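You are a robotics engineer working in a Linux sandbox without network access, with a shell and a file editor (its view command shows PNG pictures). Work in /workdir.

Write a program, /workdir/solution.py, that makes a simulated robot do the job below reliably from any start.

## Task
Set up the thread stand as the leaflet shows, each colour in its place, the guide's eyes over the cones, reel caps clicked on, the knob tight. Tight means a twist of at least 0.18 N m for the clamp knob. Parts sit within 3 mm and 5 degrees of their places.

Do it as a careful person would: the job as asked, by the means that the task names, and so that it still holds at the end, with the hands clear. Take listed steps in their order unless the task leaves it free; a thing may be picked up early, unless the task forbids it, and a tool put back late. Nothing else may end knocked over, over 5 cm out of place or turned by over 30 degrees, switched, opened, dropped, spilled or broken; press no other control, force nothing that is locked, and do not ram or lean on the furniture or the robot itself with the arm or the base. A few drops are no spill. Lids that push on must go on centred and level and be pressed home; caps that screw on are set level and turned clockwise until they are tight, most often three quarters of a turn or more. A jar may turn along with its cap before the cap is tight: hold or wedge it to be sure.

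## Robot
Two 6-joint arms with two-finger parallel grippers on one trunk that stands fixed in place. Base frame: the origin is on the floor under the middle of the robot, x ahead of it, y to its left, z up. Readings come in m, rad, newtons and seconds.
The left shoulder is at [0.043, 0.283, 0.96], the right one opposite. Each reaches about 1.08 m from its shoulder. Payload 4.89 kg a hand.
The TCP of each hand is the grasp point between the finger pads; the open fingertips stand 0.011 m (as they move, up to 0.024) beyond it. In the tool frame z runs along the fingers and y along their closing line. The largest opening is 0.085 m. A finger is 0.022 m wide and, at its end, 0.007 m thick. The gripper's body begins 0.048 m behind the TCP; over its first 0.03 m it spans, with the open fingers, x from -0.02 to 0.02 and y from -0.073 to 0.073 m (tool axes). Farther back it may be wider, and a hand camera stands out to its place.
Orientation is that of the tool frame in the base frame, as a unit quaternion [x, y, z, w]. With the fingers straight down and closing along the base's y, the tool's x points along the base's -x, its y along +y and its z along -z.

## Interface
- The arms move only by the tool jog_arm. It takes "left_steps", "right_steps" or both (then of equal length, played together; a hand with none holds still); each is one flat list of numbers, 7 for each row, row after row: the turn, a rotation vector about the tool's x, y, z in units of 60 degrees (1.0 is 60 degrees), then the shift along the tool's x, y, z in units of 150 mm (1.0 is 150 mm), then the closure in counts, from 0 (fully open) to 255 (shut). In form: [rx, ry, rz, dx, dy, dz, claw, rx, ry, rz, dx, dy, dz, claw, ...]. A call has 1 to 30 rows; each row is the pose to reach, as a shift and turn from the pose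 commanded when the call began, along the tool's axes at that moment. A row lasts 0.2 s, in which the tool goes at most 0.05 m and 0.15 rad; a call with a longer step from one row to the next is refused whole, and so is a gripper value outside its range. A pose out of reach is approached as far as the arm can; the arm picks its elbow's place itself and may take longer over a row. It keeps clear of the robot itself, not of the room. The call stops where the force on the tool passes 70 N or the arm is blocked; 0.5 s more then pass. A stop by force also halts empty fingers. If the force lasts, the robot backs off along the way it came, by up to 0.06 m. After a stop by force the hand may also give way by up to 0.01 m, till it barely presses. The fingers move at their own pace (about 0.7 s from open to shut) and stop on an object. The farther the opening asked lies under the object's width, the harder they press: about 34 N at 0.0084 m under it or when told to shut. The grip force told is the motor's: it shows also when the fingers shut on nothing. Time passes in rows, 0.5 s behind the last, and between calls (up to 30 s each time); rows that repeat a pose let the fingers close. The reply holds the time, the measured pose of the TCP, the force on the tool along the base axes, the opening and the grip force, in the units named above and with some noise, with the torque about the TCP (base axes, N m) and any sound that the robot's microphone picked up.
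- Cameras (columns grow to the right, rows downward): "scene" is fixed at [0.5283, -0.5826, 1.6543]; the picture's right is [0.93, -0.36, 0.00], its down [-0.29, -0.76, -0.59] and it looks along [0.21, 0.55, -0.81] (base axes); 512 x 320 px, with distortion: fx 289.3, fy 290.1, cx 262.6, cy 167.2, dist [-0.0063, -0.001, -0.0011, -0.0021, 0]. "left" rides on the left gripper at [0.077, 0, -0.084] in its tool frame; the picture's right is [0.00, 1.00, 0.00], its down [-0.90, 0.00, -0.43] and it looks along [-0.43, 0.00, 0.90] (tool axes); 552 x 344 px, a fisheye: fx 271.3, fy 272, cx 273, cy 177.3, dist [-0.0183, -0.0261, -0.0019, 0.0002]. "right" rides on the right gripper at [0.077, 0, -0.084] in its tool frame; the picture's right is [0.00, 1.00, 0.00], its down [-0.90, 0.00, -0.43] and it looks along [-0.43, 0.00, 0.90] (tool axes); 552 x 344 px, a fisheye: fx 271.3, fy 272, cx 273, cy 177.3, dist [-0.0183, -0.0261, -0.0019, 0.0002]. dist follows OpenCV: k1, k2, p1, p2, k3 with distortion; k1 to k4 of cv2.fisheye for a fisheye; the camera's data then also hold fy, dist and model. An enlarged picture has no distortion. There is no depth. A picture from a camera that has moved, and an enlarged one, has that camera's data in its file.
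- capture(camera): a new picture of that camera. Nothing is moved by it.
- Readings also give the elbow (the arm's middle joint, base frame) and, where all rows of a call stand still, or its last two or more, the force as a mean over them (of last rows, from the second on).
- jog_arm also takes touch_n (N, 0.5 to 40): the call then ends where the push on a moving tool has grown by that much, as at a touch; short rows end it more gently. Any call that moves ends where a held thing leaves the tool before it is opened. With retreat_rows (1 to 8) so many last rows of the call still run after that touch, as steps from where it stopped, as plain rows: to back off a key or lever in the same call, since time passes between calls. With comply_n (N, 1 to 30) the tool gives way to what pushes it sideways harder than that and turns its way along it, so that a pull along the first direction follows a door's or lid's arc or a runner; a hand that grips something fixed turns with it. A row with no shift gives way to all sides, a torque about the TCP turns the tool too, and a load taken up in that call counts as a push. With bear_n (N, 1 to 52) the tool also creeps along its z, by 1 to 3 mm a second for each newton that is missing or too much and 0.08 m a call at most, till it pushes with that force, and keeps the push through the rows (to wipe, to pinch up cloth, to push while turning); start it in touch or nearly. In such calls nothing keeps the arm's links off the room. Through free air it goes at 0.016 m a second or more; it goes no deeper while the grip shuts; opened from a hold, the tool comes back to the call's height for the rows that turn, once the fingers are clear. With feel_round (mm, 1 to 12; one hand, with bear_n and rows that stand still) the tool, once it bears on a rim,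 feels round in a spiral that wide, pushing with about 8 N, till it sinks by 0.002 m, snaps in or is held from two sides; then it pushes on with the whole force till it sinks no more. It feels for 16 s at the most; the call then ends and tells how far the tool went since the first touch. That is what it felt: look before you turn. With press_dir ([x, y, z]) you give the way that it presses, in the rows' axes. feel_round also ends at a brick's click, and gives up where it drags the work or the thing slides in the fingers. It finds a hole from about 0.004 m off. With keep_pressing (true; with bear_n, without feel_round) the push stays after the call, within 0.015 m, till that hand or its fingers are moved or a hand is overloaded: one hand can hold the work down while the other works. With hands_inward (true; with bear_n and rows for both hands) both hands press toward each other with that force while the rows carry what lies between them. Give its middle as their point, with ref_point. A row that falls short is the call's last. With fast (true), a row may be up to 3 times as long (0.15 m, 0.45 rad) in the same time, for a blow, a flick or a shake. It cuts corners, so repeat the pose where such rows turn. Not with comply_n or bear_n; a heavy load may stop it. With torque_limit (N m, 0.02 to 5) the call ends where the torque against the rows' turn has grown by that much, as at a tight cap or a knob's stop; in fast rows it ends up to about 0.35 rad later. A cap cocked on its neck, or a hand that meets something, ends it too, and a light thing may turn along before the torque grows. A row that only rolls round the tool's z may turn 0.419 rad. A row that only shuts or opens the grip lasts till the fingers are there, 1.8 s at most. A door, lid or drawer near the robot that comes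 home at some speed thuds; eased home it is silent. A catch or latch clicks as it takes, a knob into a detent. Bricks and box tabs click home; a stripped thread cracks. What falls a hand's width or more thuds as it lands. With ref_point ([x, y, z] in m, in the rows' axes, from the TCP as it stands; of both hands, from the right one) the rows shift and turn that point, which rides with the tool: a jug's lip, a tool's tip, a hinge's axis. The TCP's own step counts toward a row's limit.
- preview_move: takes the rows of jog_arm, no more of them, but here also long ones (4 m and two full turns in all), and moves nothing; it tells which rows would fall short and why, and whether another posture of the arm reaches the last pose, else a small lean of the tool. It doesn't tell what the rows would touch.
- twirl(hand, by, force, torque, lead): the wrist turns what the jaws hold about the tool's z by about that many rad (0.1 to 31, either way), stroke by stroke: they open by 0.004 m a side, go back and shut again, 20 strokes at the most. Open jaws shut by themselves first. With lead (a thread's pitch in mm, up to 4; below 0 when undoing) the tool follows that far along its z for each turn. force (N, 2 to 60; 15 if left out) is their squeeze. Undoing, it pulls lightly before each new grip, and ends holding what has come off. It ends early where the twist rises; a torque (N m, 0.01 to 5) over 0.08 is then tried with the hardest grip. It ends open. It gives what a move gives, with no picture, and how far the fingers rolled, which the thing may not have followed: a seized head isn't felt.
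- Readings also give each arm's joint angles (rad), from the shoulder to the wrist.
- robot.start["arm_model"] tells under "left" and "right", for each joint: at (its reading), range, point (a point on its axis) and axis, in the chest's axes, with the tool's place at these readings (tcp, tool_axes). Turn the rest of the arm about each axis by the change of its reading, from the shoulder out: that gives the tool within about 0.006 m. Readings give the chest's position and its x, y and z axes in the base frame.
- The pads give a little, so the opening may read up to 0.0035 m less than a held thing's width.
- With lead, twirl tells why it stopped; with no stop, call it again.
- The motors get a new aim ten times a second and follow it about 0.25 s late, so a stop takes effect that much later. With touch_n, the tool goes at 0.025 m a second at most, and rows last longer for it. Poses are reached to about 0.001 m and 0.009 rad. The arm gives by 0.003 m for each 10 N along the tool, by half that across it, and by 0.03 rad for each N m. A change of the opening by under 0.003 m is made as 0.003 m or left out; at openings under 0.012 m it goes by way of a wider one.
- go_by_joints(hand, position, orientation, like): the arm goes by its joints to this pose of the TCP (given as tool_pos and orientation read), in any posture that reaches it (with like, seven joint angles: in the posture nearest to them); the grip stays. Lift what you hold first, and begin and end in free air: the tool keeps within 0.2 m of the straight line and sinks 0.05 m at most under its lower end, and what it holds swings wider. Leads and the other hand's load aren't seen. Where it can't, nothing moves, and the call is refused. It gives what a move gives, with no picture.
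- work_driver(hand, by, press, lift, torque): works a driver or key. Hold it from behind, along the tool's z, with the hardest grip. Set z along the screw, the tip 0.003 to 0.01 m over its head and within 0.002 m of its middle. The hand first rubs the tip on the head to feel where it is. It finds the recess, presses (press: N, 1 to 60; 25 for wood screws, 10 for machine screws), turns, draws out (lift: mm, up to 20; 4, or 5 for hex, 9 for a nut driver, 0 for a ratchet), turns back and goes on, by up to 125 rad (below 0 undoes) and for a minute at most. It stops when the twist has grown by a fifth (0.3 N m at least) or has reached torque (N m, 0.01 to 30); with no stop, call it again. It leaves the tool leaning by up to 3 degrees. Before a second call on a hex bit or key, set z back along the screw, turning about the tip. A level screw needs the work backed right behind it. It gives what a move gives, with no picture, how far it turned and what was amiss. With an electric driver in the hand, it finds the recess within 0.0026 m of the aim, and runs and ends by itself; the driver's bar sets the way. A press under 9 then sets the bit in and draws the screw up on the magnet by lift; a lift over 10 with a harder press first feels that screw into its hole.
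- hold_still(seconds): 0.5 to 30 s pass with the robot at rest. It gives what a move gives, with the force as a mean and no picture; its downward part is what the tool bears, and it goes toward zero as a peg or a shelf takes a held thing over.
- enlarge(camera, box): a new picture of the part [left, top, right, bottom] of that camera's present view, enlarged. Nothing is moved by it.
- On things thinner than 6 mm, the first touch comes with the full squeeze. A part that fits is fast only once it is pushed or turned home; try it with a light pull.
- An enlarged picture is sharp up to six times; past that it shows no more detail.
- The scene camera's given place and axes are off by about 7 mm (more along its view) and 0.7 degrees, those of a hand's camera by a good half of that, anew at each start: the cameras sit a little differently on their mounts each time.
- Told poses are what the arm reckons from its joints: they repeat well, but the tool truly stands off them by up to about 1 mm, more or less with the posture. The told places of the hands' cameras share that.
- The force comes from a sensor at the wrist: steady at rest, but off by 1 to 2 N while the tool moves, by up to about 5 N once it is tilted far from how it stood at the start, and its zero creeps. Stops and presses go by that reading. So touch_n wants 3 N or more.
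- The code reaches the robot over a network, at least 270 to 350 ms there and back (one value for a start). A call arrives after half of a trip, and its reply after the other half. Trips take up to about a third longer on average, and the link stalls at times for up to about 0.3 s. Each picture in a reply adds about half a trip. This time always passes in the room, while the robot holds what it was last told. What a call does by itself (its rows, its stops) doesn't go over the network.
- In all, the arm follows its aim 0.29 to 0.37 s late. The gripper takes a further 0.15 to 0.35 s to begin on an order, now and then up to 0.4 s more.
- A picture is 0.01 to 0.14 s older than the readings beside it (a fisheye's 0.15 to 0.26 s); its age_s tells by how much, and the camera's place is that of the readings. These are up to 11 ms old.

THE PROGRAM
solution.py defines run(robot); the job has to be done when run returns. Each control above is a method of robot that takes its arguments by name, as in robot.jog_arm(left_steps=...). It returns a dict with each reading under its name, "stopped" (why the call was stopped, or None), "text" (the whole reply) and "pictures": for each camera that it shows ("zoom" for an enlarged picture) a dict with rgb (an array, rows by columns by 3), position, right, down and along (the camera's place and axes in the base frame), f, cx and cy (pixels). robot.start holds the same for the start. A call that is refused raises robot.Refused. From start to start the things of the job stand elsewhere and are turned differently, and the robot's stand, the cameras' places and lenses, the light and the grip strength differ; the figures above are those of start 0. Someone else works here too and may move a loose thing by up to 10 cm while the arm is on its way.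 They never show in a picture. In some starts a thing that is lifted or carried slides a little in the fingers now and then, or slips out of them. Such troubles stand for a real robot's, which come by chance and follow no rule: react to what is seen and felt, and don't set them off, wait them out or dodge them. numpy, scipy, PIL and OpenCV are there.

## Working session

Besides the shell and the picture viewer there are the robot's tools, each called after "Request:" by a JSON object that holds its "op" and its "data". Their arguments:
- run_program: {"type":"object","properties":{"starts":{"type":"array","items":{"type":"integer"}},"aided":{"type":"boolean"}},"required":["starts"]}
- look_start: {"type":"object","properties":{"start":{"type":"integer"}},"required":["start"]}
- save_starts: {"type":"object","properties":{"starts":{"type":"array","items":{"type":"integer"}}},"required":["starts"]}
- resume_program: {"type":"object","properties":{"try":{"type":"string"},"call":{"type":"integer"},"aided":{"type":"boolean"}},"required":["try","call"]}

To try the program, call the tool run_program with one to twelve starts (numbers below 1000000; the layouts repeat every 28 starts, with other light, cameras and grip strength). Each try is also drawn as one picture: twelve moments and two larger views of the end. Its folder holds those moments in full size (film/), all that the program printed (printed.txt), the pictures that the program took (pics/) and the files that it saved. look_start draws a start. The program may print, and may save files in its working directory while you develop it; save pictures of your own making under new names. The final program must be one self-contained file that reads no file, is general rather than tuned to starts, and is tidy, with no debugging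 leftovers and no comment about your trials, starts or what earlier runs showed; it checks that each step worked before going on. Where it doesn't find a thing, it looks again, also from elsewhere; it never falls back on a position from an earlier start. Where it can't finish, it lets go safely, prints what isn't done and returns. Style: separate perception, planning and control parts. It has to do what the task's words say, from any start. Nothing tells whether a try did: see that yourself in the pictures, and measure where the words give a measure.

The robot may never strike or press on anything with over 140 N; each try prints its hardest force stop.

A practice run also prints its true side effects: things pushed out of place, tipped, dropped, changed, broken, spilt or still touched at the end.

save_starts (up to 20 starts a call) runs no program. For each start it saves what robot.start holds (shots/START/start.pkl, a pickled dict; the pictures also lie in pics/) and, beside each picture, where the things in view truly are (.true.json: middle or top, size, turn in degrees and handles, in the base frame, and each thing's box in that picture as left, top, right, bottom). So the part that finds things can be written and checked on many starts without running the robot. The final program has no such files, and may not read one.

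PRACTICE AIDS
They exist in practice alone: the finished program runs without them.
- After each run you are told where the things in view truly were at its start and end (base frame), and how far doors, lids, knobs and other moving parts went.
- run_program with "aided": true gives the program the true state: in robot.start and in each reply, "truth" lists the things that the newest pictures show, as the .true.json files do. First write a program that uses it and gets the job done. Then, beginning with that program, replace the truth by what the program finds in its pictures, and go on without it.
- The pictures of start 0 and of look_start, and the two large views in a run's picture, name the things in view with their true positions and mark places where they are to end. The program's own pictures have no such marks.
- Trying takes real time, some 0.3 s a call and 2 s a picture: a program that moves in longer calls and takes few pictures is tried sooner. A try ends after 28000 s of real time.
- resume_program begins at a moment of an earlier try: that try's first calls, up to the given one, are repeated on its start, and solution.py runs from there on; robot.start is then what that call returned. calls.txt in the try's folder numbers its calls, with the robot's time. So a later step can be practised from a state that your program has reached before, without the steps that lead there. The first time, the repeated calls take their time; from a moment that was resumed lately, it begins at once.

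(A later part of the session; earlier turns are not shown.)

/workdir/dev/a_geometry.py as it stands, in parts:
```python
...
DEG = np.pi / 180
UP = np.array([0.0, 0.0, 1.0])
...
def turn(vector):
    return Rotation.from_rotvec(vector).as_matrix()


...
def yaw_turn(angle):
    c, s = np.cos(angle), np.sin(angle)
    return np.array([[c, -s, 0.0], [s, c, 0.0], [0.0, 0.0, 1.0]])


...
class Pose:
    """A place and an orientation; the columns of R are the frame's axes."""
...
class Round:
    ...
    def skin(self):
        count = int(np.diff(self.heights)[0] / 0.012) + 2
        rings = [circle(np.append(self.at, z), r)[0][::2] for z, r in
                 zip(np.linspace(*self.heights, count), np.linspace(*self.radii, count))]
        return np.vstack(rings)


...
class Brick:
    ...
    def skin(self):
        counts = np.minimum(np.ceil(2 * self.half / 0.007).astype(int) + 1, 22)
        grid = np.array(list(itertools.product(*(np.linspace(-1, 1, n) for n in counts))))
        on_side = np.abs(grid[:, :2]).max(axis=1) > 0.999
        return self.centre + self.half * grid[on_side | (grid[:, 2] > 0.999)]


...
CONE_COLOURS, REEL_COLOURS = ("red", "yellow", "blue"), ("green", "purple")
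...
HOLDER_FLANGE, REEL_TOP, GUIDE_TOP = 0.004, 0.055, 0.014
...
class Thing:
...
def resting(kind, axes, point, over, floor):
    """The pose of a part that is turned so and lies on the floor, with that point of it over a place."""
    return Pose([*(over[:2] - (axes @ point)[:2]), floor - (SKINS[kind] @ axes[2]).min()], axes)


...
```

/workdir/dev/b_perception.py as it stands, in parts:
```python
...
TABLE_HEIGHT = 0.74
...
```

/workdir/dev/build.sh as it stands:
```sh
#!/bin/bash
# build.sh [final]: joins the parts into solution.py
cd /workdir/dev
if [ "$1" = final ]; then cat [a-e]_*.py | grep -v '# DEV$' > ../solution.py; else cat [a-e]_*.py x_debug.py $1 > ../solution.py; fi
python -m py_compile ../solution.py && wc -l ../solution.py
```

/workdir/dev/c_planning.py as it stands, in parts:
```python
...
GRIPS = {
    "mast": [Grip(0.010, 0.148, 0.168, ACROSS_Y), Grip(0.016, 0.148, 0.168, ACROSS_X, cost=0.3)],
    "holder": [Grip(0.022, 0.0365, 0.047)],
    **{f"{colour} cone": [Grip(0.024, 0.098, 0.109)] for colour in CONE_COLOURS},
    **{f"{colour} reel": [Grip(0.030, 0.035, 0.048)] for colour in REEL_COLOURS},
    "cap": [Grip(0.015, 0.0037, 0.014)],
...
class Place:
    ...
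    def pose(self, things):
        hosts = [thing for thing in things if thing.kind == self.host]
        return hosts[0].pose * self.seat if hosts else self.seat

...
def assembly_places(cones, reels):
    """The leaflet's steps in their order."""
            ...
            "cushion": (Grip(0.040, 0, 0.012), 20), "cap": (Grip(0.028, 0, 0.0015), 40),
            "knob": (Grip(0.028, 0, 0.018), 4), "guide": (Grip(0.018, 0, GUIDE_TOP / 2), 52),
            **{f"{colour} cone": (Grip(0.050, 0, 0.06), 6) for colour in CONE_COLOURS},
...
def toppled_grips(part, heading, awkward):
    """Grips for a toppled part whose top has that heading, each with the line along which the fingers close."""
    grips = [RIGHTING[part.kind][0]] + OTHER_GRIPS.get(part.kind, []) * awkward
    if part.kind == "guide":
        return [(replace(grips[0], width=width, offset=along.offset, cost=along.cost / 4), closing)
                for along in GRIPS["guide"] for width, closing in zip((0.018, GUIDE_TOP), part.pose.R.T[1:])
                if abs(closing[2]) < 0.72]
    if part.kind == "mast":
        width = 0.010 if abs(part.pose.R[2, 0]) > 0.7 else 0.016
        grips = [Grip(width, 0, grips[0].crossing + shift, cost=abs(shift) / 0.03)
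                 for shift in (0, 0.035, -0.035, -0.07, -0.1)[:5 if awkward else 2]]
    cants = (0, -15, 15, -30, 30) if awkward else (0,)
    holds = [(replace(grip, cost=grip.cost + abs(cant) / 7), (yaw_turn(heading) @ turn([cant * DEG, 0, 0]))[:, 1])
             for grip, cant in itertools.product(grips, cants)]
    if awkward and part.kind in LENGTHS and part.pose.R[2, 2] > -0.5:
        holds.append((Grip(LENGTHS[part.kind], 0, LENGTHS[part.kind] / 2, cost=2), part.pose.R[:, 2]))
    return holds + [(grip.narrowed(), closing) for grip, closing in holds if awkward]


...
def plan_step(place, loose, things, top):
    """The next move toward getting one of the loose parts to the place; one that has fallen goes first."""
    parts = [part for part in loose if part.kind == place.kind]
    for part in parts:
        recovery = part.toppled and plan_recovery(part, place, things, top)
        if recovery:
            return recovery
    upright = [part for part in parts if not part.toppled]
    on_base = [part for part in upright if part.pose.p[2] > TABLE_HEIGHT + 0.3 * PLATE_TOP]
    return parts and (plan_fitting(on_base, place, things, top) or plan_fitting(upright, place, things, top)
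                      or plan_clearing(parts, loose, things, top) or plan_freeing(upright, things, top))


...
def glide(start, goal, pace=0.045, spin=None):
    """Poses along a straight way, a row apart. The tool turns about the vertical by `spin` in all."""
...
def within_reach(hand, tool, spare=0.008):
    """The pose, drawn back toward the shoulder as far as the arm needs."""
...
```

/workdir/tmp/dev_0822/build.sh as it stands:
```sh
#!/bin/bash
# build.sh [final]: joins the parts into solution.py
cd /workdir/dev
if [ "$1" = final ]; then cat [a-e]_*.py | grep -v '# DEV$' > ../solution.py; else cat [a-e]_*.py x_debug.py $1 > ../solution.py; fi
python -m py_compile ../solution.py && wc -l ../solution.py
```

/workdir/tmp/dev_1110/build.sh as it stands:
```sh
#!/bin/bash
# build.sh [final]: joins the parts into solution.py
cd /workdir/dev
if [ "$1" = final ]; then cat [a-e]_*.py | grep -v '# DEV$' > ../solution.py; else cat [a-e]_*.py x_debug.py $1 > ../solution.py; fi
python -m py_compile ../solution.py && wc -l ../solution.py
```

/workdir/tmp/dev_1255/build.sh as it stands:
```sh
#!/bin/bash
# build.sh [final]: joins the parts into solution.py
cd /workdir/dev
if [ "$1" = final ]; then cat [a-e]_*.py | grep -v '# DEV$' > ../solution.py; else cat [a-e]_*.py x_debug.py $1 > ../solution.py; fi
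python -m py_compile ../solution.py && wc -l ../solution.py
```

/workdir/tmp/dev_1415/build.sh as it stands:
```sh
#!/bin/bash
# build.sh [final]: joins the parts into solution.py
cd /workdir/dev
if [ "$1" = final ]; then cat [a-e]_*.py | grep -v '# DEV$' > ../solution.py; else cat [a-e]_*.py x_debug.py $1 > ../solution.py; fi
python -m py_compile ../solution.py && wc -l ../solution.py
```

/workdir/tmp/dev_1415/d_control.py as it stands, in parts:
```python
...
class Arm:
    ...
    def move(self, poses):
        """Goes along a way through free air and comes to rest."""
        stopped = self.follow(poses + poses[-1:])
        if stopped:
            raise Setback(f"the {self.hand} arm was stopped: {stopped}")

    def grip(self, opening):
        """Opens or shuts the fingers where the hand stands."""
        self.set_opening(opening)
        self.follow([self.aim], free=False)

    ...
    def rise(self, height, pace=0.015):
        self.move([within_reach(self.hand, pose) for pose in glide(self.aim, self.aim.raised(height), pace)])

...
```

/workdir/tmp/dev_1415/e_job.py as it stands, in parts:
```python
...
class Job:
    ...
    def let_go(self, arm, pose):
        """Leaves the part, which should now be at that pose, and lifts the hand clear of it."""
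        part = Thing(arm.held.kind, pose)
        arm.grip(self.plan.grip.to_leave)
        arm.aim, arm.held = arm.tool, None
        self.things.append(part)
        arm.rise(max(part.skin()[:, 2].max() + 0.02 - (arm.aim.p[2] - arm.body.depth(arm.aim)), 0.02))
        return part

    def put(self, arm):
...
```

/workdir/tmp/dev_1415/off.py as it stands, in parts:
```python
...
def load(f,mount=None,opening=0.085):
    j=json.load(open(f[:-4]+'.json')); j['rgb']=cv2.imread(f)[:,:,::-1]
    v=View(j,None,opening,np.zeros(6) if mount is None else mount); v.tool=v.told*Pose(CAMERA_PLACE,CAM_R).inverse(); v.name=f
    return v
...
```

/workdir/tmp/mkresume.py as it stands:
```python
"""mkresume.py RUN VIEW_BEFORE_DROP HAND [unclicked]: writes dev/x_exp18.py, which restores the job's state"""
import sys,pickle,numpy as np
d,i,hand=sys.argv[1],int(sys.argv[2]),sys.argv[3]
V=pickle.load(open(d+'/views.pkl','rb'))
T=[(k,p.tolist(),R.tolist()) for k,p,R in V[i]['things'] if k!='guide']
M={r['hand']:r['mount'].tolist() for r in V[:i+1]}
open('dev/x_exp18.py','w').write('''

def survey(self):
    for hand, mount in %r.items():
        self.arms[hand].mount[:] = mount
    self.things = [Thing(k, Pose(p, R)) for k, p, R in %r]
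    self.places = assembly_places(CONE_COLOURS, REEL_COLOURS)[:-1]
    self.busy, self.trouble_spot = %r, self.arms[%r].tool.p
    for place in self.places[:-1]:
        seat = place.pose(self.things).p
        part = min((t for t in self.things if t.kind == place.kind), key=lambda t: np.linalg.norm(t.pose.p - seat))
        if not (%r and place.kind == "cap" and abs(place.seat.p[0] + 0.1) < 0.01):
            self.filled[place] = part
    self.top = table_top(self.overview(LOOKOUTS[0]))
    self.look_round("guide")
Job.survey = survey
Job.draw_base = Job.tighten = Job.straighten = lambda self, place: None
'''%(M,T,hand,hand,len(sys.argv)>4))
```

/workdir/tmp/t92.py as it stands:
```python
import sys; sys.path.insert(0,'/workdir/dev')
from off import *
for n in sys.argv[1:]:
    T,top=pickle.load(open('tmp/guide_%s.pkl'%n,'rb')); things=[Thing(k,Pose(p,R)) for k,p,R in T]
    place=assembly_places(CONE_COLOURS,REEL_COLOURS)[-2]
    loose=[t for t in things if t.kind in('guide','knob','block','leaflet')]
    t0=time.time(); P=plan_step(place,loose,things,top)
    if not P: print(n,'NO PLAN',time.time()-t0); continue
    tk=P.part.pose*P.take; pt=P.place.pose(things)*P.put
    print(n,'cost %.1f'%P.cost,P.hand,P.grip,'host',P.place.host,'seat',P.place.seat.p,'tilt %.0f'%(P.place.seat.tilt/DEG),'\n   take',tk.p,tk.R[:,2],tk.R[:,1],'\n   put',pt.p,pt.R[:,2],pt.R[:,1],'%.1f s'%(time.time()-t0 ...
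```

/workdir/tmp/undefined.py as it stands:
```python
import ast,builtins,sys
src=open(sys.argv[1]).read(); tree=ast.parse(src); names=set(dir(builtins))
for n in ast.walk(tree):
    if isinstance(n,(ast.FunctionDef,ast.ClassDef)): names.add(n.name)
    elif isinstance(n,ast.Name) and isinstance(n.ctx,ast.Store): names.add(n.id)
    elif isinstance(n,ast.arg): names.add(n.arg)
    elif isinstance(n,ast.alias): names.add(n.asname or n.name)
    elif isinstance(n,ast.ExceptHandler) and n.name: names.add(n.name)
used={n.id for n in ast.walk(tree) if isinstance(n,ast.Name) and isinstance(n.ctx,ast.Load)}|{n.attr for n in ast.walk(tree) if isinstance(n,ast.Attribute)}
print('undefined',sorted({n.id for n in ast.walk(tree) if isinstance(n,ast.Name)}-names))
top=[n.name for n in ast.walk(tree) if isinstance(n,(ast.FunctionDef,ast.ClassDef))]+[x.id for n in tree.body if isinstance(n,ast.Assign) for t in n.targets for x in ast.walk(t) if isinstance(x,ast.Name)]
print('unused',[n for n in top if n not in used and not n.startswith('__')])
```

```bash
cd /workdir; cp tmp/final_v3.py solution.py; grep -n "SAY\|SETBACK\|^==\|refit" runs/041_start27/log.txt | cut -c1-190 | head -60; sed -n '/^== guide/,+26p' runs/041_start27/log.txt | head -30 | cut -c1-230
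```

```text
24:SAY    examined guide sup 0.95 254 [0.7393 0.0173 0.7615] tilt 92
42:SAY    looked round: base 0.93 missing []
43:== guide left cost 2.0 Grip(width=0.014, floor=0, crossing=0.007, azimuths=None, offset=(-0.018, 0.0), cost=0.09, spare=0.016) 0.0 None
46:refit guide sup 0.91 n 119 shift [-0.9  0.  -0. ] turn [-0.  -0.  -0.1]
49:refit guide sup 0.87 n 91 shift [ 0.3 -0.2 -0.2] turn [0. 0. 0.]
63:SAY    examined guide sup 0.93 269 [0.8276 0.337  0.7493] tilt 91
64:== guide left cost 3.2 Grip(width=0.014, floor=0, crossing=0.007, azimuths=None, offset=(-0.018, 0.0), cost=0.09, spare=0.016) 0.0 None
67:refit guide sup 0.86 n 119 shift [-0.7  0.3 -0.1] turn [ 0. -0. -0.]
70:refit guide sup 0.92 n 63 shift [-0.1  0.1 -0. ] turn [ 0. -0.  0.]
84:SAY    examined guide sup 0.92 269 [0.9158 0.2637 0.7494] tilt 90
85:== guide left cost 3.2 Grip(width=0.014, floor=0, crossing=0.007, azimuths=None, offset=(0.018, 0.0), cost=0.09, spare=0.016) 0.0 None
88:refit guide sup 0.87 n 119 shift [ 0.2 -0.2 -0.3] turn [-0.   0.  -0.1]
91:refit guide sup 0.93 n 90 shift [-0.  -0.2 -0.1] turn [ 0. -0.  0.]
105:SAY    examined guide sup 0.93 269 [0.8233 0.3358 0.7493] tilt 91
106:== guide left cost 3.2 Grip(width=0.014, floor=0, crossing=0.007, azimuths=None, offset=(-0.018, 0.0), cost=0.09, spare=0.016) 0.0 None
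109:refit guide sup 0.82 n 120 shift [-0.2  0.4 -0.3] turn [ 0.   0.  -0.1]
112:refit guide sup 0.95 n 61 shift [-2.3 -0.  -1.6] turn [-0. -0.  0.]
126:SAY    examined guide sup 0.96 269 [0.9157 0.266  0.7493] tilt 90
127:== guide left cost 3.2 Grip(width=0.014, floor=0, crossing=0.007, azimuths=None, offset=(0.018, 0.0), cost=0.09, spare=0.016) 0.0 None
130:refit guide sup 0.87 n 119 shift [ 0.3 -0.4 -0.1] turn [-0.  0. -0.]
133:refit guide sup 0.94 n 89 shift [-1.5 -0.1  0.7] turn [-0. -0. -0.]
147:SAY    examined guide sup 0.86 269 [0.8238 0.3357 0.7499] tilt 91
148:== guide left cost 3.3 Grip(width=0.014, floor=0, crossing=0.007, azimuths=None, offset=(0.018, 0.0), cost=0.09, spare=0.016) 0.0 None
151:refit guide sup 0.87 n 117 shift [-0.5  0.4 -0.6] turn [ 0.  0. -0.]
154:refit guide sup 0.88 n 63 shift [ 0.1 -0.1 -0.6] turn [-0.  0. -0.]
168:SAY    examined guide sup 0.92 269 [0.9154 0.2649 0.7492] tilt 90
169:SETBACK the guide could not be brought to its place
197:SAY    looked round: base 0.94 missing []
198:== guide left cost 3.3 Grip(width=0.014, floor=0, crossing=0.007, azimuths=None, offset=(0.018, 0.0), cost=0.09, spare=0.016) 0.0 None
202:refit guide sup 0.84 n 119 shift [ 0.4 -0.2 -0.4] turn [-0.  0.  0.]
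205:refit guide sup 0.93 n 90 shift [ 0.1 -0.2 -0. ] turn [0. 0. 0.]
219:SAY    examined guide sup 0.92 269 [0.8236 0.3363 0.7496] tilt 91
220:== guide left cost 3.2 Grip(width=0.014, floor=0, crossing=0.007, azimuths=None, offset=(-0.018, 0.0), cost=0.09, spare=0.016) 0.0 None
223:refit guide sup 0.80 n 120 shift [-0.2  0.2 -0.3] turn [-0.   0.  -0.1]
226:refit guide sup 0.90 n 63 shift [-1.7  0.3  0.5] turn [ 0. -0.  0.]
240:SAY    examined guide sup 0.94 269 [0.916  0.2641 0.7492] tilt 91
241:== guide left cost 3.3 Grip(width=0.014, floor=0, crossing=0.007, azimuths=None, offset=(-0.018, 0.0), cost=0.09, spare=0.016) 0.0 None
244:refit guide sup 0.89 n 119 shift [ 0.2 -0.4 -0.2] turn [-0.  0.  0.]
247:refit guide sup 0.93 n 89 shift [-0.4  0.2 -0.8] turn [-0.  0. -0.]
261:SAY    examined guide sup 0.90 269 [0.8235 0.3354 0.7497] tilt 91
262:== guide left cost 3.3 Grip(width=0.014, floor=0, crossing=0.007, azimuths=None, offset=(0.018, 0.0), cost=0.09, spare=0.016) 0.0 None
265:refit guide sup 0.96 n 117 shift [-0.2  0.  -0.7] turn [-0.   0.  -0.1]
268:refit guide sup 0.88 n 65 shift [-0.1  0.1 -0.5] turn [ 0.  -0.   0.1]
282:SAY    examined guide sup 0.95 269 [0.9161 0.265  0.7492] tilt 90
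283:== guide left cost 3.3 Grip(width=0.014, floor=0, crossing=0.007, azimuths=None, offset=(-0.018, 0.0), cost=0.09, spare=0.016) 0.0 None
286:refit guide sup 0.83 n 117 shift [ 0.1 -0.2 -0.3] turn [ 0. -0.  0.]
289:refit guide sup 0.88 n 63 shift [ 0.2  0.1 -0.8] turn [-0. -0. -0.]
303:SAY    examined guide sup 0.91 252 [0.8232 0.3361 0.7495] tilt 91
304:== guide left cost 3.2 Grip(width=0.014, floor=0, crossing=0.007, azimuths=None, offset=(-0.018, 0.0), cost=0.09, spare=0.016) 0.0 None
307:refit guide sup 0.86 n 120 shift [-0.4  0.2 -0.1] turn [ 0. -0. -0.]
310:refit guide sup 0.91 n 62 shift [-0.1 -0.2 -0.5] turn [0. 0. 0.]
324:SAY    examined guide sup 0.94 269 [0.9151 0.2651 0.7493] tilt 90
325:SETBACK the guide could not be brought to its place
353:SAY    looked round: base 0.94 missing []
354:== guide left cost 3.2 Grip(width=0.014, floor=0, crossing=0.007, azimuths=None, offset=(0.018, 0.0), cost=0.09, spare=0.016) 0.0 None
358:refit guide sup 0.85 n 119 shift [ 0.2 -0.1  0.2] turn [-0.  -0.  -0.1]
361:refit guide sup 0.90 n 90 shift [-0.2 -0.3 -0.1] turn [ 0. -0. -0.]
375:SAY    examined guide sup 0.91 269 [0.8239 0.3369 0.7493] tilt 91
376:== guide left cost 3.2 Grip(width=0.014, floor=0, crossing=0.007, azimuths=None, offset=(0.018, 0.0), cost=0.09, spare=0.016) 0.0 None
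379:refit guide sup 0.93 n 117 shift [-0.4 -0.3 -0.1] turn [-0.  -0.  -0.1]
== guide left cost 2.0 Grip(width=0.014, floor=0, crossing=0.007, azimuths=None, offset=(-0.018, 0.0), cost=0.09, spare=0.016) 0.0 None
  jog left 19 {}  t 813.6 p [0.721  0.024  0.8874] off [-0.1151  0.0073 -0.1149] F [-0.5  0.2 -0.1] M [ 0.01 -0.04  0.  ] open 0.0300 []
  view 10 t 813.6
refit guide sup 0.91 n 119 shift [-0.9  0.  -0. ] turn [-0.  -0.  -0.1]
  jog left 3 {}  t 815.8 p [0.7203 0.0247 0.8588] off [ 0.0309  0.6647 -0.4772] F [-0.4  0.   0.1] M [ 0.02 -0.02  0.  ] open 0.0300 []
  view 11 t 815.8
refit guide sup 0.87 n 91 shift [ 0.3 -0.2 -0.2] turn [0. 0. 0.]
  jog left 2 {}  t 817.8 p [0.7213 0.0236 0.8472] off [ 0.6924 -0.2173  0.0781] F [-0.4  0.   0. ] M [ 0.02 -0.03  0.  ] open 0.0300 []
  jog left 15 {'touch_n': 4.5}  t 821.8 p [0.7209 0.0241 0.7748] off [0.2924 0.2827 0.3795] F [-0.5  0.2 -0.6] M [-0.03 -0.07  0.  ] open 0.0300 []
  jog left 1 {}  t 823.5 p [0.7208 0.024  0.7748] off [0.1924 0.1827 0.3795] F [-0.5  0.4 -0.5] M [-0.04 -0.08  0.  ] open 0.0140 []
  jog left 4 {}  t 825.2 p [0.7209 0.0239 0.7938] off [ 0.2924  0.0827 -0.6205] F [ 0.   0.  -0.6] M [ 0.    0.05 -0.05] open 0.0140 []
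  jog left 20 {}  t 830.2 p [0.8037 0.3146 0.7871] off [-0.3551  0.1485 -0.2967] F [-3.7  2.3 -2.5] M [-0.04 -0.41 -0.33] open 0.0140 []
  jog left 7 {'touch_n': 4.0}  t 832.6 p [0.804  0.3148 0.7709] off [-0.0551  0.3485  1.5033] F [-4.1  2.4  0.2] M [ 0.01 -0.28 -0.4 ] open 0.0140 []
  jog left 1 {}  t 834.1 p [0.8039 0.3146 0.7696] off [-0.1551  0.1485  0.2033] F [-4.   2.3 -1.8] M [-0.08 -0.47 -0.35] open 0.0220 []
  jog left 8 {}  t 836.7 p [0.8037 0.3146 0.8612] off [-0.2     0.     -0.1891] F [-4.5  2.1 -2.8] M [ 0.04 -0.52 -0.41] open 0.0220 []
  jog left 13 {}  t 840.4 p [0.8038 0.3202 0.9158] off [0.163  0.0219 0.4138] F [-0.6 -0.1 -0.7] M [ 0.05 -0.07 -0.01] open 0.0848 []
  view 12 t 840.4
  jog left 16 {}  t 845.0 p [0.8186 0.3012 0.9152] off [-0.8832 -0.0933 -0.1862] F [-1.5  0.4 -1.2] M [-0.02 -0.19 -0.03] open 0.0848 []
  view 13 t 845.0
   ways [(np.float32(0.37), 234, 0), (np.float32(0.34), 232, 0)] 0.929368
SAY    examined guide sup 0.93 269 [0.8276 0.337  0.7493] tilt 91
== guide left cost 3.2 Grip(width=0.014, floor=0, crossing=0.007, azimuths=None, offset=(-0.018, 0.0), cost=0.09, spare=0.016) 0.0 None
  jog left 18 {}  t 869.7 p [0.8433 0.3259 0.8861] off [-0.1197  0.0938 -0.4914] F [-0.7 -0.4 -0.1] M [ 0.05 -0.08 -0.01] open 0.0295 []
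  view 14 t 869.7
refit guide sup 0.86 n 119 shift [-0.7  0.3 -0.1] turn [ 0. -0. -0.]
  jog left 4 {}  t 872.1 p [0.8424 0.3253 0.8364] off [-0.3534 -0.7615 -0.0583] F [-0.7  0.3  0.4] M [-0.04 -0.07 -0.02] open 0.0295 []
  view 15 t 872.1
== guide left cost 3.2 Grip(width=0.014, floor=0, crossing=0.007, azimuths=None, offset=(0.018, 0.0), cost=0.09, spare=0.016) 0.0 None
  jog left 17 {}  t 927.2 p [0.9318 0.2736 0.8867] off [-0.4696 -0.3591  0.2693] F [-0.4  0.3  0. ] M [-0.04 -0.03 -0.01] open 0.0295 []
  view 18 t 927.2
```

```bash
cd /workdir; grep -n "SAY\|SETBACK\|^==" runs/041_start27/log.txt | cut -c1-170 | sed -n '40,80p'; L=$(grep -n "SETBACK the left" runs/041_start27/log.txt | head -1 | cut -d: -f1); sed -n "$((L-12)),$((L+2))p" runs/041_start27/log.txt | cut -c1-260
```

```text
459:SAY    examined guide sup 0.94 269 [0.824  0.336  0.7495] tilt 91
460:== guide left cost 3.2 Grip(width=0.014, floor=0, crossing=0.007, azimuths=None, offset=(0.018, 0.0), cost=0.09, spare=0.016) 0.0 None
480:SAY    examined guide sup 0.96 269 [0.9161 0.2648 0.7493] tilt 90
481:SETBACK the guide could not be brought to its place
509:SAY    looked round: base 0.94 missing []
510:== guide left cost 3.2 Grip(width=0.014, floor=0, crossing=0.007, azimuths=None, offset=(-0.018, 0.0), cost=0.09, spare=0.016) 0.0 None
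531:SAY    examined guide sup 0.90 252 [0.8231 0.3368 0.7496] tilt 91
532:== guide left cost 3.2 Grip(width=0.014, floor=0, crossing=0.007, azimuths=None, offset=(-0.018, 0.0), cost=0.09, spare=0.016) 0.0 None
552:SAY    examined guide sup 0.95 269 [0.9161 0.2651 0.7494] tilt 90
553:== guide left cost 3.2 Grip(width=0.014, floor=0, crossing=0.007, azimuths=None, offset=(0.018, 0.0), cost=0.09, spare=0.016) 0.0 None
573:SAY    examined guide sup 0.92 269 [0.8236 0.3347 0.7495] tilt 91
574:== guide left cost 3.2 Grip(width=0.014, floor=0, crossing=0.007, azimuths=None, offset=(-0.018, 0.0), cost=0.09, spare=0.016) 0.0 None
594:SAY    examined guide sup 0.95 253 [0.9155 0.2663 0.7494] tilt 91
595:== guide left cost 3.2 Grip(width=0.014, floor=0, crossing=0.007, azimuths=None, offset=(0.018, 0.0), cost=0.09, spare=0.016) 0.0 None
606:SETBACK the left arm was stopped: stopped in row 4 (left hand): the held thing left the tool; the commanded pose is now the measured one
623:SAY    examined guide sup 0.95 237 [0.9142 0.2795 0.7492] tilt 90
641:SAY    looked round: base 0.94 missing []
642:== guide left cost 3.3 Grip(width=0.014, floor=0, crossing=0.007, azimuths=None, offset=(0.018, 0.0), cost=0.09, spare=0.016) 0.0 None
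662:SAY    examined guide sup 0.96 269 [0.9152 0.2649 0.7495] tilt 90
663:== guide left cost 3.2 Grip(width=0.014, floor=0, crossing=0.007, azimuths=None, offset=(0.018, 0.0), cost=0.09, spare=0.016) 0.0 None
675:SETBACK the left arm was stopped: stopped in row 6 (left hand): the held thing left the tool; the commanded pose is now the measured one
692:SAY    examined guide sup 0.90 269 [0.9274 0.2555 0.7493] tilt 90
710:SAY    looked round: base 0.95 missing []
711:== guide left cost 3.2 Grip(width=0.014, floor=0, crossing=0.007, azimuths=None, offset=(-0.018, 0.0), cost=0.09, spare=0.016) 0.0 None
731:SAY    examined guide sup 0.90 269 [0.8231 0.3364 0.7499] tilt 91
732:== guide left cost 3.2 Grip(width=0.014, floor=0, crossing=0.007, azimuths=None, offset=(-0.018, 0.0), cost=0.09, spare=0.016) 0.0 None
752:SAY    examined guide sup 0.95 269 [0.916  0.2646 0.7493] tilt 90
753:== guide left cost 3.2 Grip(width=0.014, floor=0, crossing=0.007, azimuths=None, offset=(0.018, 0.0), cost=0.09, spare=0.016) 0.0 None
773:SAY    examined guide sup 0.92 269 [0.823  0.3341 0.7493] tilt 90
774:== guide left cost 3.2 Grip(width=0.014, floor=0, crossing=0.007, azimuths=None, offset=(0.018, 0.0), cost=0.09, spare=0.016) 0.0 None
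786:SETBACK the left arm was stopped: stopped in row 4 (left hand): the held thing left the tool; the commanded pose is now the measured one
803:SAY    examined guide sup 0.99 232 [0.8061 0.3113 0.7402] tilt 0
821:SAY    looked round: base 0.95 missing []
822:== guide left cost 2.1 Grip(width=0.018, floor=0.002, crossing=0.013, azimuths=(0, 3.141592653589793), offset=(-0.04, 0.0), cost=1.7777777777777781, spare=0.016) 0 ma
850:SAY guide l10 tries 0 h 13.5>10.9 | sup 0.96 86 [-1.2 -0.5 -0.3] tilt 0.1 yaw -0.2
SAY    examined guide sup 0.95 253 [0.9155 0.2663 0.7494] tilt 91
== guide left cost 3.2 Grip(width=0.014, floor=0, crossing=0.007, azimuths=None, offset=(0.018, 0.0), cost=0.09, spare=0.016) 0.0 None
  jog left 17 {}  t 2157.8 p [0.932  0.2761 0.8866] off [ 0.0232 -0.4703 -0.0418] F [-1.5  0.6  1. ] M [-0.06 -0.15  0.  ] open 0.0304 []
  view 110 t 2157.8
refit guide sup 0.93 n 119 shift [-0.3  0.  -0. ] turn [-0.  -0.  -0.1]
  jog left 4 {}  t 2160.2 p [0.9315 0.2769 0.8364] off [-0.1982  0.3465 -0.3305] F [-0.6  0.3  1.5] M [-0.02 -0.05  0.01] open 0.0304 []
  view 111 t 2160.2
refit guide sup 0.96 n 89 shift [-1.  -0.4  0.2] turn [ 0. -0.  0.]
  jog left 2 {}  t 2162.2 p [0.9307 0.2762 0.8251] off [0.0071 0.0859 0.1507] F [-0.8  0.3  1.4] M [-0.02 -0.07  0.01] open 0.0304 []
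  jog left 11 {'touch_n': 4.5}  t 2165.3 p [0.9311 0.2756 0.7709] off [ 0.4071 -0.5141  0.0089] F [-0.7  0.2  1.2] M [ 0.   -0.07  0.02] open 0.0304 []
  jog left 1 {}  t 2167.1 p [0.931  0.2754 0.7713] off [ 0.3071 -0.7141  0.4089] F [-0.8  0.3  1.1] M [-0.08 -0.08  0.01] open 0.0140 []
  jog left 4 {} stopped in row 4 (left hand): the held thing left the tool; the commanded pose is now the measured one t 2168.7 p [0.931  0.2758 0.7905] off [ 0.3071 -0.3141 -0.3911] F [-0.9  0.5  0.5] M [-0.05 -0.05 -0.02] open 0.0013 []
SETBACK the left arm was stopped: stopped in row 4 (left hand): the held thing left the tool; the commanded pose is now the measured one
  jog left 5 {}  t 2170.7 p [0.9311 0.2756 0.8308] off [ 0.1 -0.2  0.3] F [-0.9  0.   0.5] M [ 0.03 -0.1  -0.01] open 0.0013 []
  jog left 19 {}  t 2175.4 p [0.654  0.1405 1.1868] off [-1.0342  0.5    -0.3231] F [-0.6  0.6  0.1] M [-0.06 -0.04 -0.02] open 0.0853 []
```

```bash
cd /workdir; python - <<'E'
def edit(p,pairs):
    s=open(p).read()
    for a,b in pairs:
        assert s.count(a)==1,a
        s=s.replace(a,b)
    open(p,'w').write(s)
edit('dev/c_planning.py',[('GUIDE_TOP / 2), 52),','GUIDE_TOP / 2), 40),'),
('''        return [(replace(grips[0], width=width, offset=along.offset, cost=along.cost / 4), closing)
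                for along in GRIPS["guide"] for width, closing in zip((0.018, GUIDE_TOP), part.pose.R.T[1:])
                if abs(closing[2]) < 0.72]''',
'''        between_stems = [(side * x, abs(x - 0.045) / 0.015) for x in (0.045, 0.024, 0.066) for side in (1, -1)]
        return [(replace(grips[0], width=width, offset=(x, 0.0), cost=cost), closing) for x, cost in between_stems
                for width, closing in zip((0.018, GUIDE_TOP), part.pose.R.T[1:]) if abs(closing[2]) < 0.72]''')])
edit('dev/e_job.py',[('''        self.things.append(part)
        arm.rise(max(part.skin()''','''        self.things.append(part)
        if abs(arm.aim.R[2, 1]) > 0.6:  # one finger lies under the part and has to be drawn out
            arm.move([within_reach(arm.hand, step) for step in glide(arm.aim, arm.aim * Pose(-0.035 * UP), 0.006)])
        arm.rise(max(part.skin()''')])
E
python tmp/t92.py 039_start27
cat > tmp/t93.py <<'E'
import sys; sys.path.insert(0,'/workdir/dev')
from off import *
T,top=pickle.load(open('tmp/guide_039_start27.pkl','rb')); things=[Thing(k,Pose(p,R)) for k,p,R in T if k!='guide']
place=assembly_places(CONE_COLOURS,REEL_COLOURS)[-2]
for xy,yaw,roll in (((.82,.33),0,-90),((.68,.1),80,-90),((1.0,.3),45,-90),((.7,-.05),100,-60),((.7,.2),10,-35)):
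    G=Thing('guide',resting('guide',yaw_turn(yaw*DEG)@turn([roll*DEG,0,0]),np.zeros(3),np.array(xy),TABLE_HEIGHT))
    t0=time.time(); P=plan_step(place,[G],things+[G],top)
    print(xy,yaw,roll,P and ('cost %.1f'%P.cost,P.hand,P.grip.width,P.grip.offset,'tilt %.0f'%(P.place.seat.tilt/DEG),'drop %.4f'%(Thing('guide',P.place.seat).skin()[:,2].min()-TABLE_HEIGHT),(P.place.seat*P.put).R[2]),'%.1f s'%(time.time()-t0))
E
python tmp/t93.py
```

```text
039_start27 cost 3.7 left Grip(width=0.014, floor=0, crossing=0.007, azimuths=None, offset=(-0.045, 0.0), cost=0.0, spare=0.016) host None seat [0.9109 0.3065 0.7555] tilt 40 
   take [0.6938 0.0235 0.7775] [ 0.0014 -0.0352 -0.9994] [-0.0392  0.9986 -0.0352] 
   put [0.8655 0.3064 0.7713] [ 0.133   0.7544 -0.6428] [0.1116 0.633  0.766 ] 3.3 s
(0.82, 0.33) 0 -90 ('cost 6.0', 'left', 0.014, (0.045, 0.0), 'tilt 40', 'drop 0.0064', array([-0.    ,  0.766 , -0.6428])) 1.1 s
(0.68, 0.1) 80 -90 ('cost 6.0', 'right', 0.014, (-0.045, 0.0), 'tilt 40', 'drop 0.0064', array([ 0.    ,  0.766 , -0.6428])) 2.0 s
(1.0, 0.3) 45 -90 ('cost 7.4', 'left', 0.014, (-0.045, 0.0), 'tilt 40', 'drop 0.0076', array([-0.1116,  0.766 , -0.633 ])) 1.0 s
(0.7, -0.05) 100 -60 ('cost 7.8', 'left', 0.014, (0.066, 0.0), 'tilt 40', 'drop 0.0041', array([-0.1116, -0.766 , -0.633 ])) 0.9 s
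(0.7, 0.2) 10 -35 None 0.5 s
```

```bash
cd /workdir; sed -i 's/or plan_freeing(upright, things, top))/or plan_freeing(parts, things, top))/' dev/c_planning.py; python tmp/t93.py | tail -1; sed -i 's/^Job.survey = survey/Job.survey = survey\nATTEMPTS, MOST_MOVES = 1, 3/' tmp/mkresume.py; python tmp/mkresume.py runs/039_start27 73 left; dev/build.sh x_exp18.py; python tmp/undefined.py solution.py
```

```text
(0.7, 0.2) 10 -35 ('cost 0.0', 'left', 0.002, (0.0, -0.028), 'tilt 0', 'drop 0.0000', array([ 0.,  0., -1.])) 0.7 s
2586 ../solution.py
undefined []
unused ['run']
```

Request:
{"op": "resume_program", "data": {"try": "039_start27", "call": 297, "aided": false}}

```text
start 27: the program ran to its end; ended at 907 s after 58 calls; force stops 0; side effects: none; picture: runs/042_start27/film.png
truly, at the start (base frame, m): thread stand base middle [0.888, -0.041, 0.782], turned -9.0 degrees; cone holder middle [0.772, 0.121, 0.765], turned 138.0 degrees; cone holder middle [1.071, 0.378, 0.765], turned 5.0 degrees; cone holder middle [0.869, 0.283, 0.765], turned 67.0 degrees; red overlock cone middle [0.726, 0.335, 0.796], turned -15.0 degrees; yellow overlock cone middle [0.812, 0.485, 0.796], turned 173.0 degrees; blue overlock cone middle [0.891, 0.161, 0.796], turned -121.0 degrees; green cotton reel middle [0.695, -0.443, 0.767], turned -14.0 degrees; purple cotton reel middle [0.699, -0.182, 0.767], turned 89.0 degrees; pin cushion middle [0.788, -0.431, 0.758], turned 109.0 degrees; guide mast middle [0.8, -0.257, 0.849], turned -121.0 degrees; thread guide middle [0.668, -0.019, 0.747], turned 80.0 degrees; reel cap middle [0.92, -0.353, 0.748], turned -138.0 degrees; reel cap middle [0.99, -0.378, 0.748], turned -137.0 degrees; clamp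 knob middle [0.707, -0.342, 0.752], turned -80.0 degrees; mast block middle [0.8, -0.257, 0.756], turned -121.0 degrees
truly, at the end (base frame, m): thread stand base middle [0.888, -0.041, 0.782], turned -9.0 degrees; cone holder middle [0.889, -0.033, 0.779], turned 168.0 degrees; cone holder middle [0.978, -0.047, 0.779], turned -3.0 degrees; cone holder middle [0.8, -0.02, 0.779], turned 68.0 degrees; red overlock cone middle [0.799, -0.021, 0.814], turned -33.0 degrees; yellow overlock cone middle [0.889, -0.033, 0.814], turned 171.0 degrees; blue overlock cone middle [0.978, -0.046, 0.814], turned -130.0 degrees; green cotton reel middle [0.781, -0.077, 0.781], turned 47.0 degrees; purple cotton reel middle [0.835, -0.085, 0.781], turned 159.0 degrees; pin cushion middle [0.964, -0.103, 0.772], turned 179.0 degrees; guide mast middle [0.896, 0.016, 0.857], turned 171.0 degrees; thread guide middle [0.893, -0.008, 0.941], turned -9.0 degrees; reel cap middle [0.781, -0.078, 0.817], turned -74.0 degrees; reel cap middle [0.835, -0.086, 0.817], turned -75.0 degrees; clamp knob middle [0.707, -0.342, 0.752], turned -80.0 degrees
The thread stand is set up.
```

```bash
cd /workdir; grep "SAY\|SETBACK\|^==" runs/042_start27/log.txt | cut -c1-170; python tmp/mkresume.py runs/039_start17 68 right unclicked; dev/build.sh x_exp18.py; python tmp/undefined.py solution.py
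```

```text
SAY    examined guide sup 0.92 269 [0.7393 0.0172 0.7615] tilt 92
SAY    looked round: base 0.92 missing []
== guide left cost 3.7 Grip(width=0.014, floor=0, crossing=0.007, azimuths=None, offset=(-0.045, 0.0), cost=0.0, spare=0.016) 0.0 None
SAY    examined guide sup 0.99 233 [0.9154 0.3087 0.74  ] tilt 0
== guide left cost 2.1 Grip(width=0.018, floor=0.002, crossing=0.013, azimuths=(0, 3.141592653589793), offset=(-0.04, 0.0), cost=1.7777777777777781, spare=0.016) 0 mast
SAY guide l10 tries 0 h 13.2>7.9 | sup 0.94 86 [-1.1 -0.3 -0.2] tilt 0.2 yaw -0.1
2586 ../solution.py
undefined []
unused ['run']
```

Request:
{"op": "resume_program", "data": {"try": "039_start17", "call": 259, "aided": false}}

```text
start 17: the program ran to its end; ended at 886 s after 69 calls; force stops 0; side effects: none; picture: runs/043_start17/film.png
truly, at the start (base frame, m): thread stand base middle [0.805, 0.003, 0.782], turned -93.0 degrees; cone holder middle [0.751, 0.211, 0.765], turned -41.0 degrees; cone holder middle [0.955, 0.413, 0.765], turned 86.0 degrees; cone holder middle [0.645, 0.338, 0.765], turned -44.0 degrees; red overlock cone middle [0.873, 0.258, 0.796], turned -126.0 degrees; yellow overlock cone middle [0.811, 0.42, 0.796], turned 63.0 degrees; blue overlock cone middle [0.941, 0.117, 0.796], turned 167.0 degrees; green cotton reel middle [0.609, -0.272, 0.767], turned -172.0 degrees; purple cotton reel middle [0.613, -0.114, 0.767], turned 144.0 degrees; pin cushion middle [0.785, -0.187, 0.758], turned -71.0 degrees; guide mast middle [0.899, -0.197, 0.849], turned -89.0 degrees; thread guide middle [0.626, 0.035, 0.747], turned -75.0 degrees; reel cap middle [0.931, -0.406, 0.748], turned 10.0 degrees; reel cap middle [0.817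, -0.341, 0.748], turned -147.0 degrees; clamp knob middle [0.669, -0.452, 0.752], turned 29.0 degrees
truly, at the end (base frame, m): thread stand base middle [0.803, 0.003, 0.782], turned -93.0 degrees; cone holder middle [0.816, 0.092, 0.779], turned -44.0 degrees; cone holder middle [0.808, -0.088, 0.779], turned 52.0 degrees; cone holder middle [0.812, 0.002, 0.779], turned 164.0 degrees; red overlock cone middle [0.816, 0.092, 0.814], turned -137.0 degrees; yellow overlock cone middle [0.811, 0.002, 0.814], turned 50.0 degrees; blue overlock cone middle [0.807, -0.088, 0.814], turned 154.0 degrees; green cotton reel middle [0.756, 0.104, 0.781], turned -165.0 degrees; purple cotton reel middle [0.754, 0.049, 0.781], turned 171.0 degrees; pin cushion middle [0.749, -0.08, 0.772], turned -114.0 degrees; guide mast middle [0.862, 0.0, 0.857], turned -93.0 degrees; thread guide middle [0.839, 0.002, 0.941], turned -92.0 degrees; reel cap middle [0.756, 0.105, 0.817], turned -16.0 degrees; reel cap middle [0.753, 0.05, 0.817], turned -159.0 degrees; clamp knob middle [0.669, -0.452, 0.752], turned 29.0 degrees
The thread stand is set up.
```

```bash
cd /workdir; grep "SAY\|SETBACK\|^==\|snap" runs/043_start17/log.txt | cut -c1-200; dev/build.sh final; python tmp/undefined.py solution.py; awk 'length>120' solution.py; grep -n "DEV\|say(\|note(" solution.py; diff tmp/final_v3.py solution.py
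```

```text
SAY    examined guide sup 0.92 234 [0.7134 0.0309 0.7404] tilt 0
SAY    looked round: base 0.82 missing []
== cap left cost 1.9 Grip(width=0.015, floor=0.0037, crossing=0.014, azimuths=None, offset=(0.0, 0.0), cost=0.0, spare=0.016) 0 base
  jog left 4 {'bear_n': 15, 'feel_round': 4} stopped in row 4 (left hand): it sank and bears again, or is held from two sides; the commanded pose is now th t 785.7 p [0.7553 0.1052 0.8368] off [-1.036
SAY cap l0 tries 0 h 0.8>-0.4 | sup 0.93 48 [-0.3 -0.1 -0.2] tilt 0.3 yaw -0.0
== guide left cost 0.0 Grip(width=0.002, floor=0.002, crossing=0.007, azimuths=(1.5707963267948966, -1.5707963267948966), offset=(0.0, -0.028), cost=0.0, spare=0.016) 0.0 None
SAY staged guide l0 tries 0 h -1.1>-1.1
== guide left cost 2.8 Grip(width=0.018, floor=0.002, crossing=0.013, azimuths=(0, 3.141592653589793), offset=(-0.04, 0.0), cost=1.7777777777777781, spare=0.016) 0 mast
SAY guide l-25 tries 0 h -0.9>-0.9 | sup 0.95 102 [-1.4  0.6  0.2] tilt 0.6 yaw 0.3
2516 ../solution.py
undefined []
unused ['run']
1431c1431
<             "knob": (Grip(0.028, 0, 0.018), 4), "guide": (Grip(0.018, 0, GUIDE_TOP / 2), 52),
---
>             "knob": (Grip(0.028, 0, 0.018), 4), "guide": (Grip(0.018, 0, GUIDE_TOP / 2), 40),
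1452,1454c1452,1454
<         return [(replace(grips[0], width=width, offset=along.offset, cost=along.cost / 4), closing)
<                 for along in GRIPS["guide"] for width, closing in zip((0.018, GUIDE_TOP), part.pose.R.T[1:])
<                 if abs(closing[2]) < 0.72]
---
>         between_stems = [(side * x, abs(x - 0.045) / 0.015) for x in (0.045, 0.024, 0.066) for side in (1, -1)]
>         return [(replace(grips[0], width=width, offset=(x, 0.0), cost=cost), closing) for x, cost in between_stems
>                 for width, closing in zip((0.018, GUIDE_TOP), part.pose.R.T[1:]) if abs(closing[2]) < 0.72]
1595c1595
<                       or plan_clearing(parts, loose, things, top) or plan_freeing(upright, things, top))
---
>                       or plan_clearing(parts, loose, things, top) or plan_freeing(parts, things, top))
2296a2297,2298
>         if abs(arm.aim.R[2, 1]) > 0.6:  # one finger lies under the part and has to be drawn out
>             arm.move([within_reach(arm.hand, step) for step in glide(arm.aim, arm.aim * Pose(-0.035 * UP), 0.006)])
```

```bash
cd /workdir; cp solution.py tmp/final_v4.py; grep -nE "open\(|pickle|truth|import " solution.py
```

```text
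7:import itertools
8:from dataclasses import dataclass, replace
10:import cv2
11:import numpy as np
12:from scipy.spatial.transform import Rotation
```

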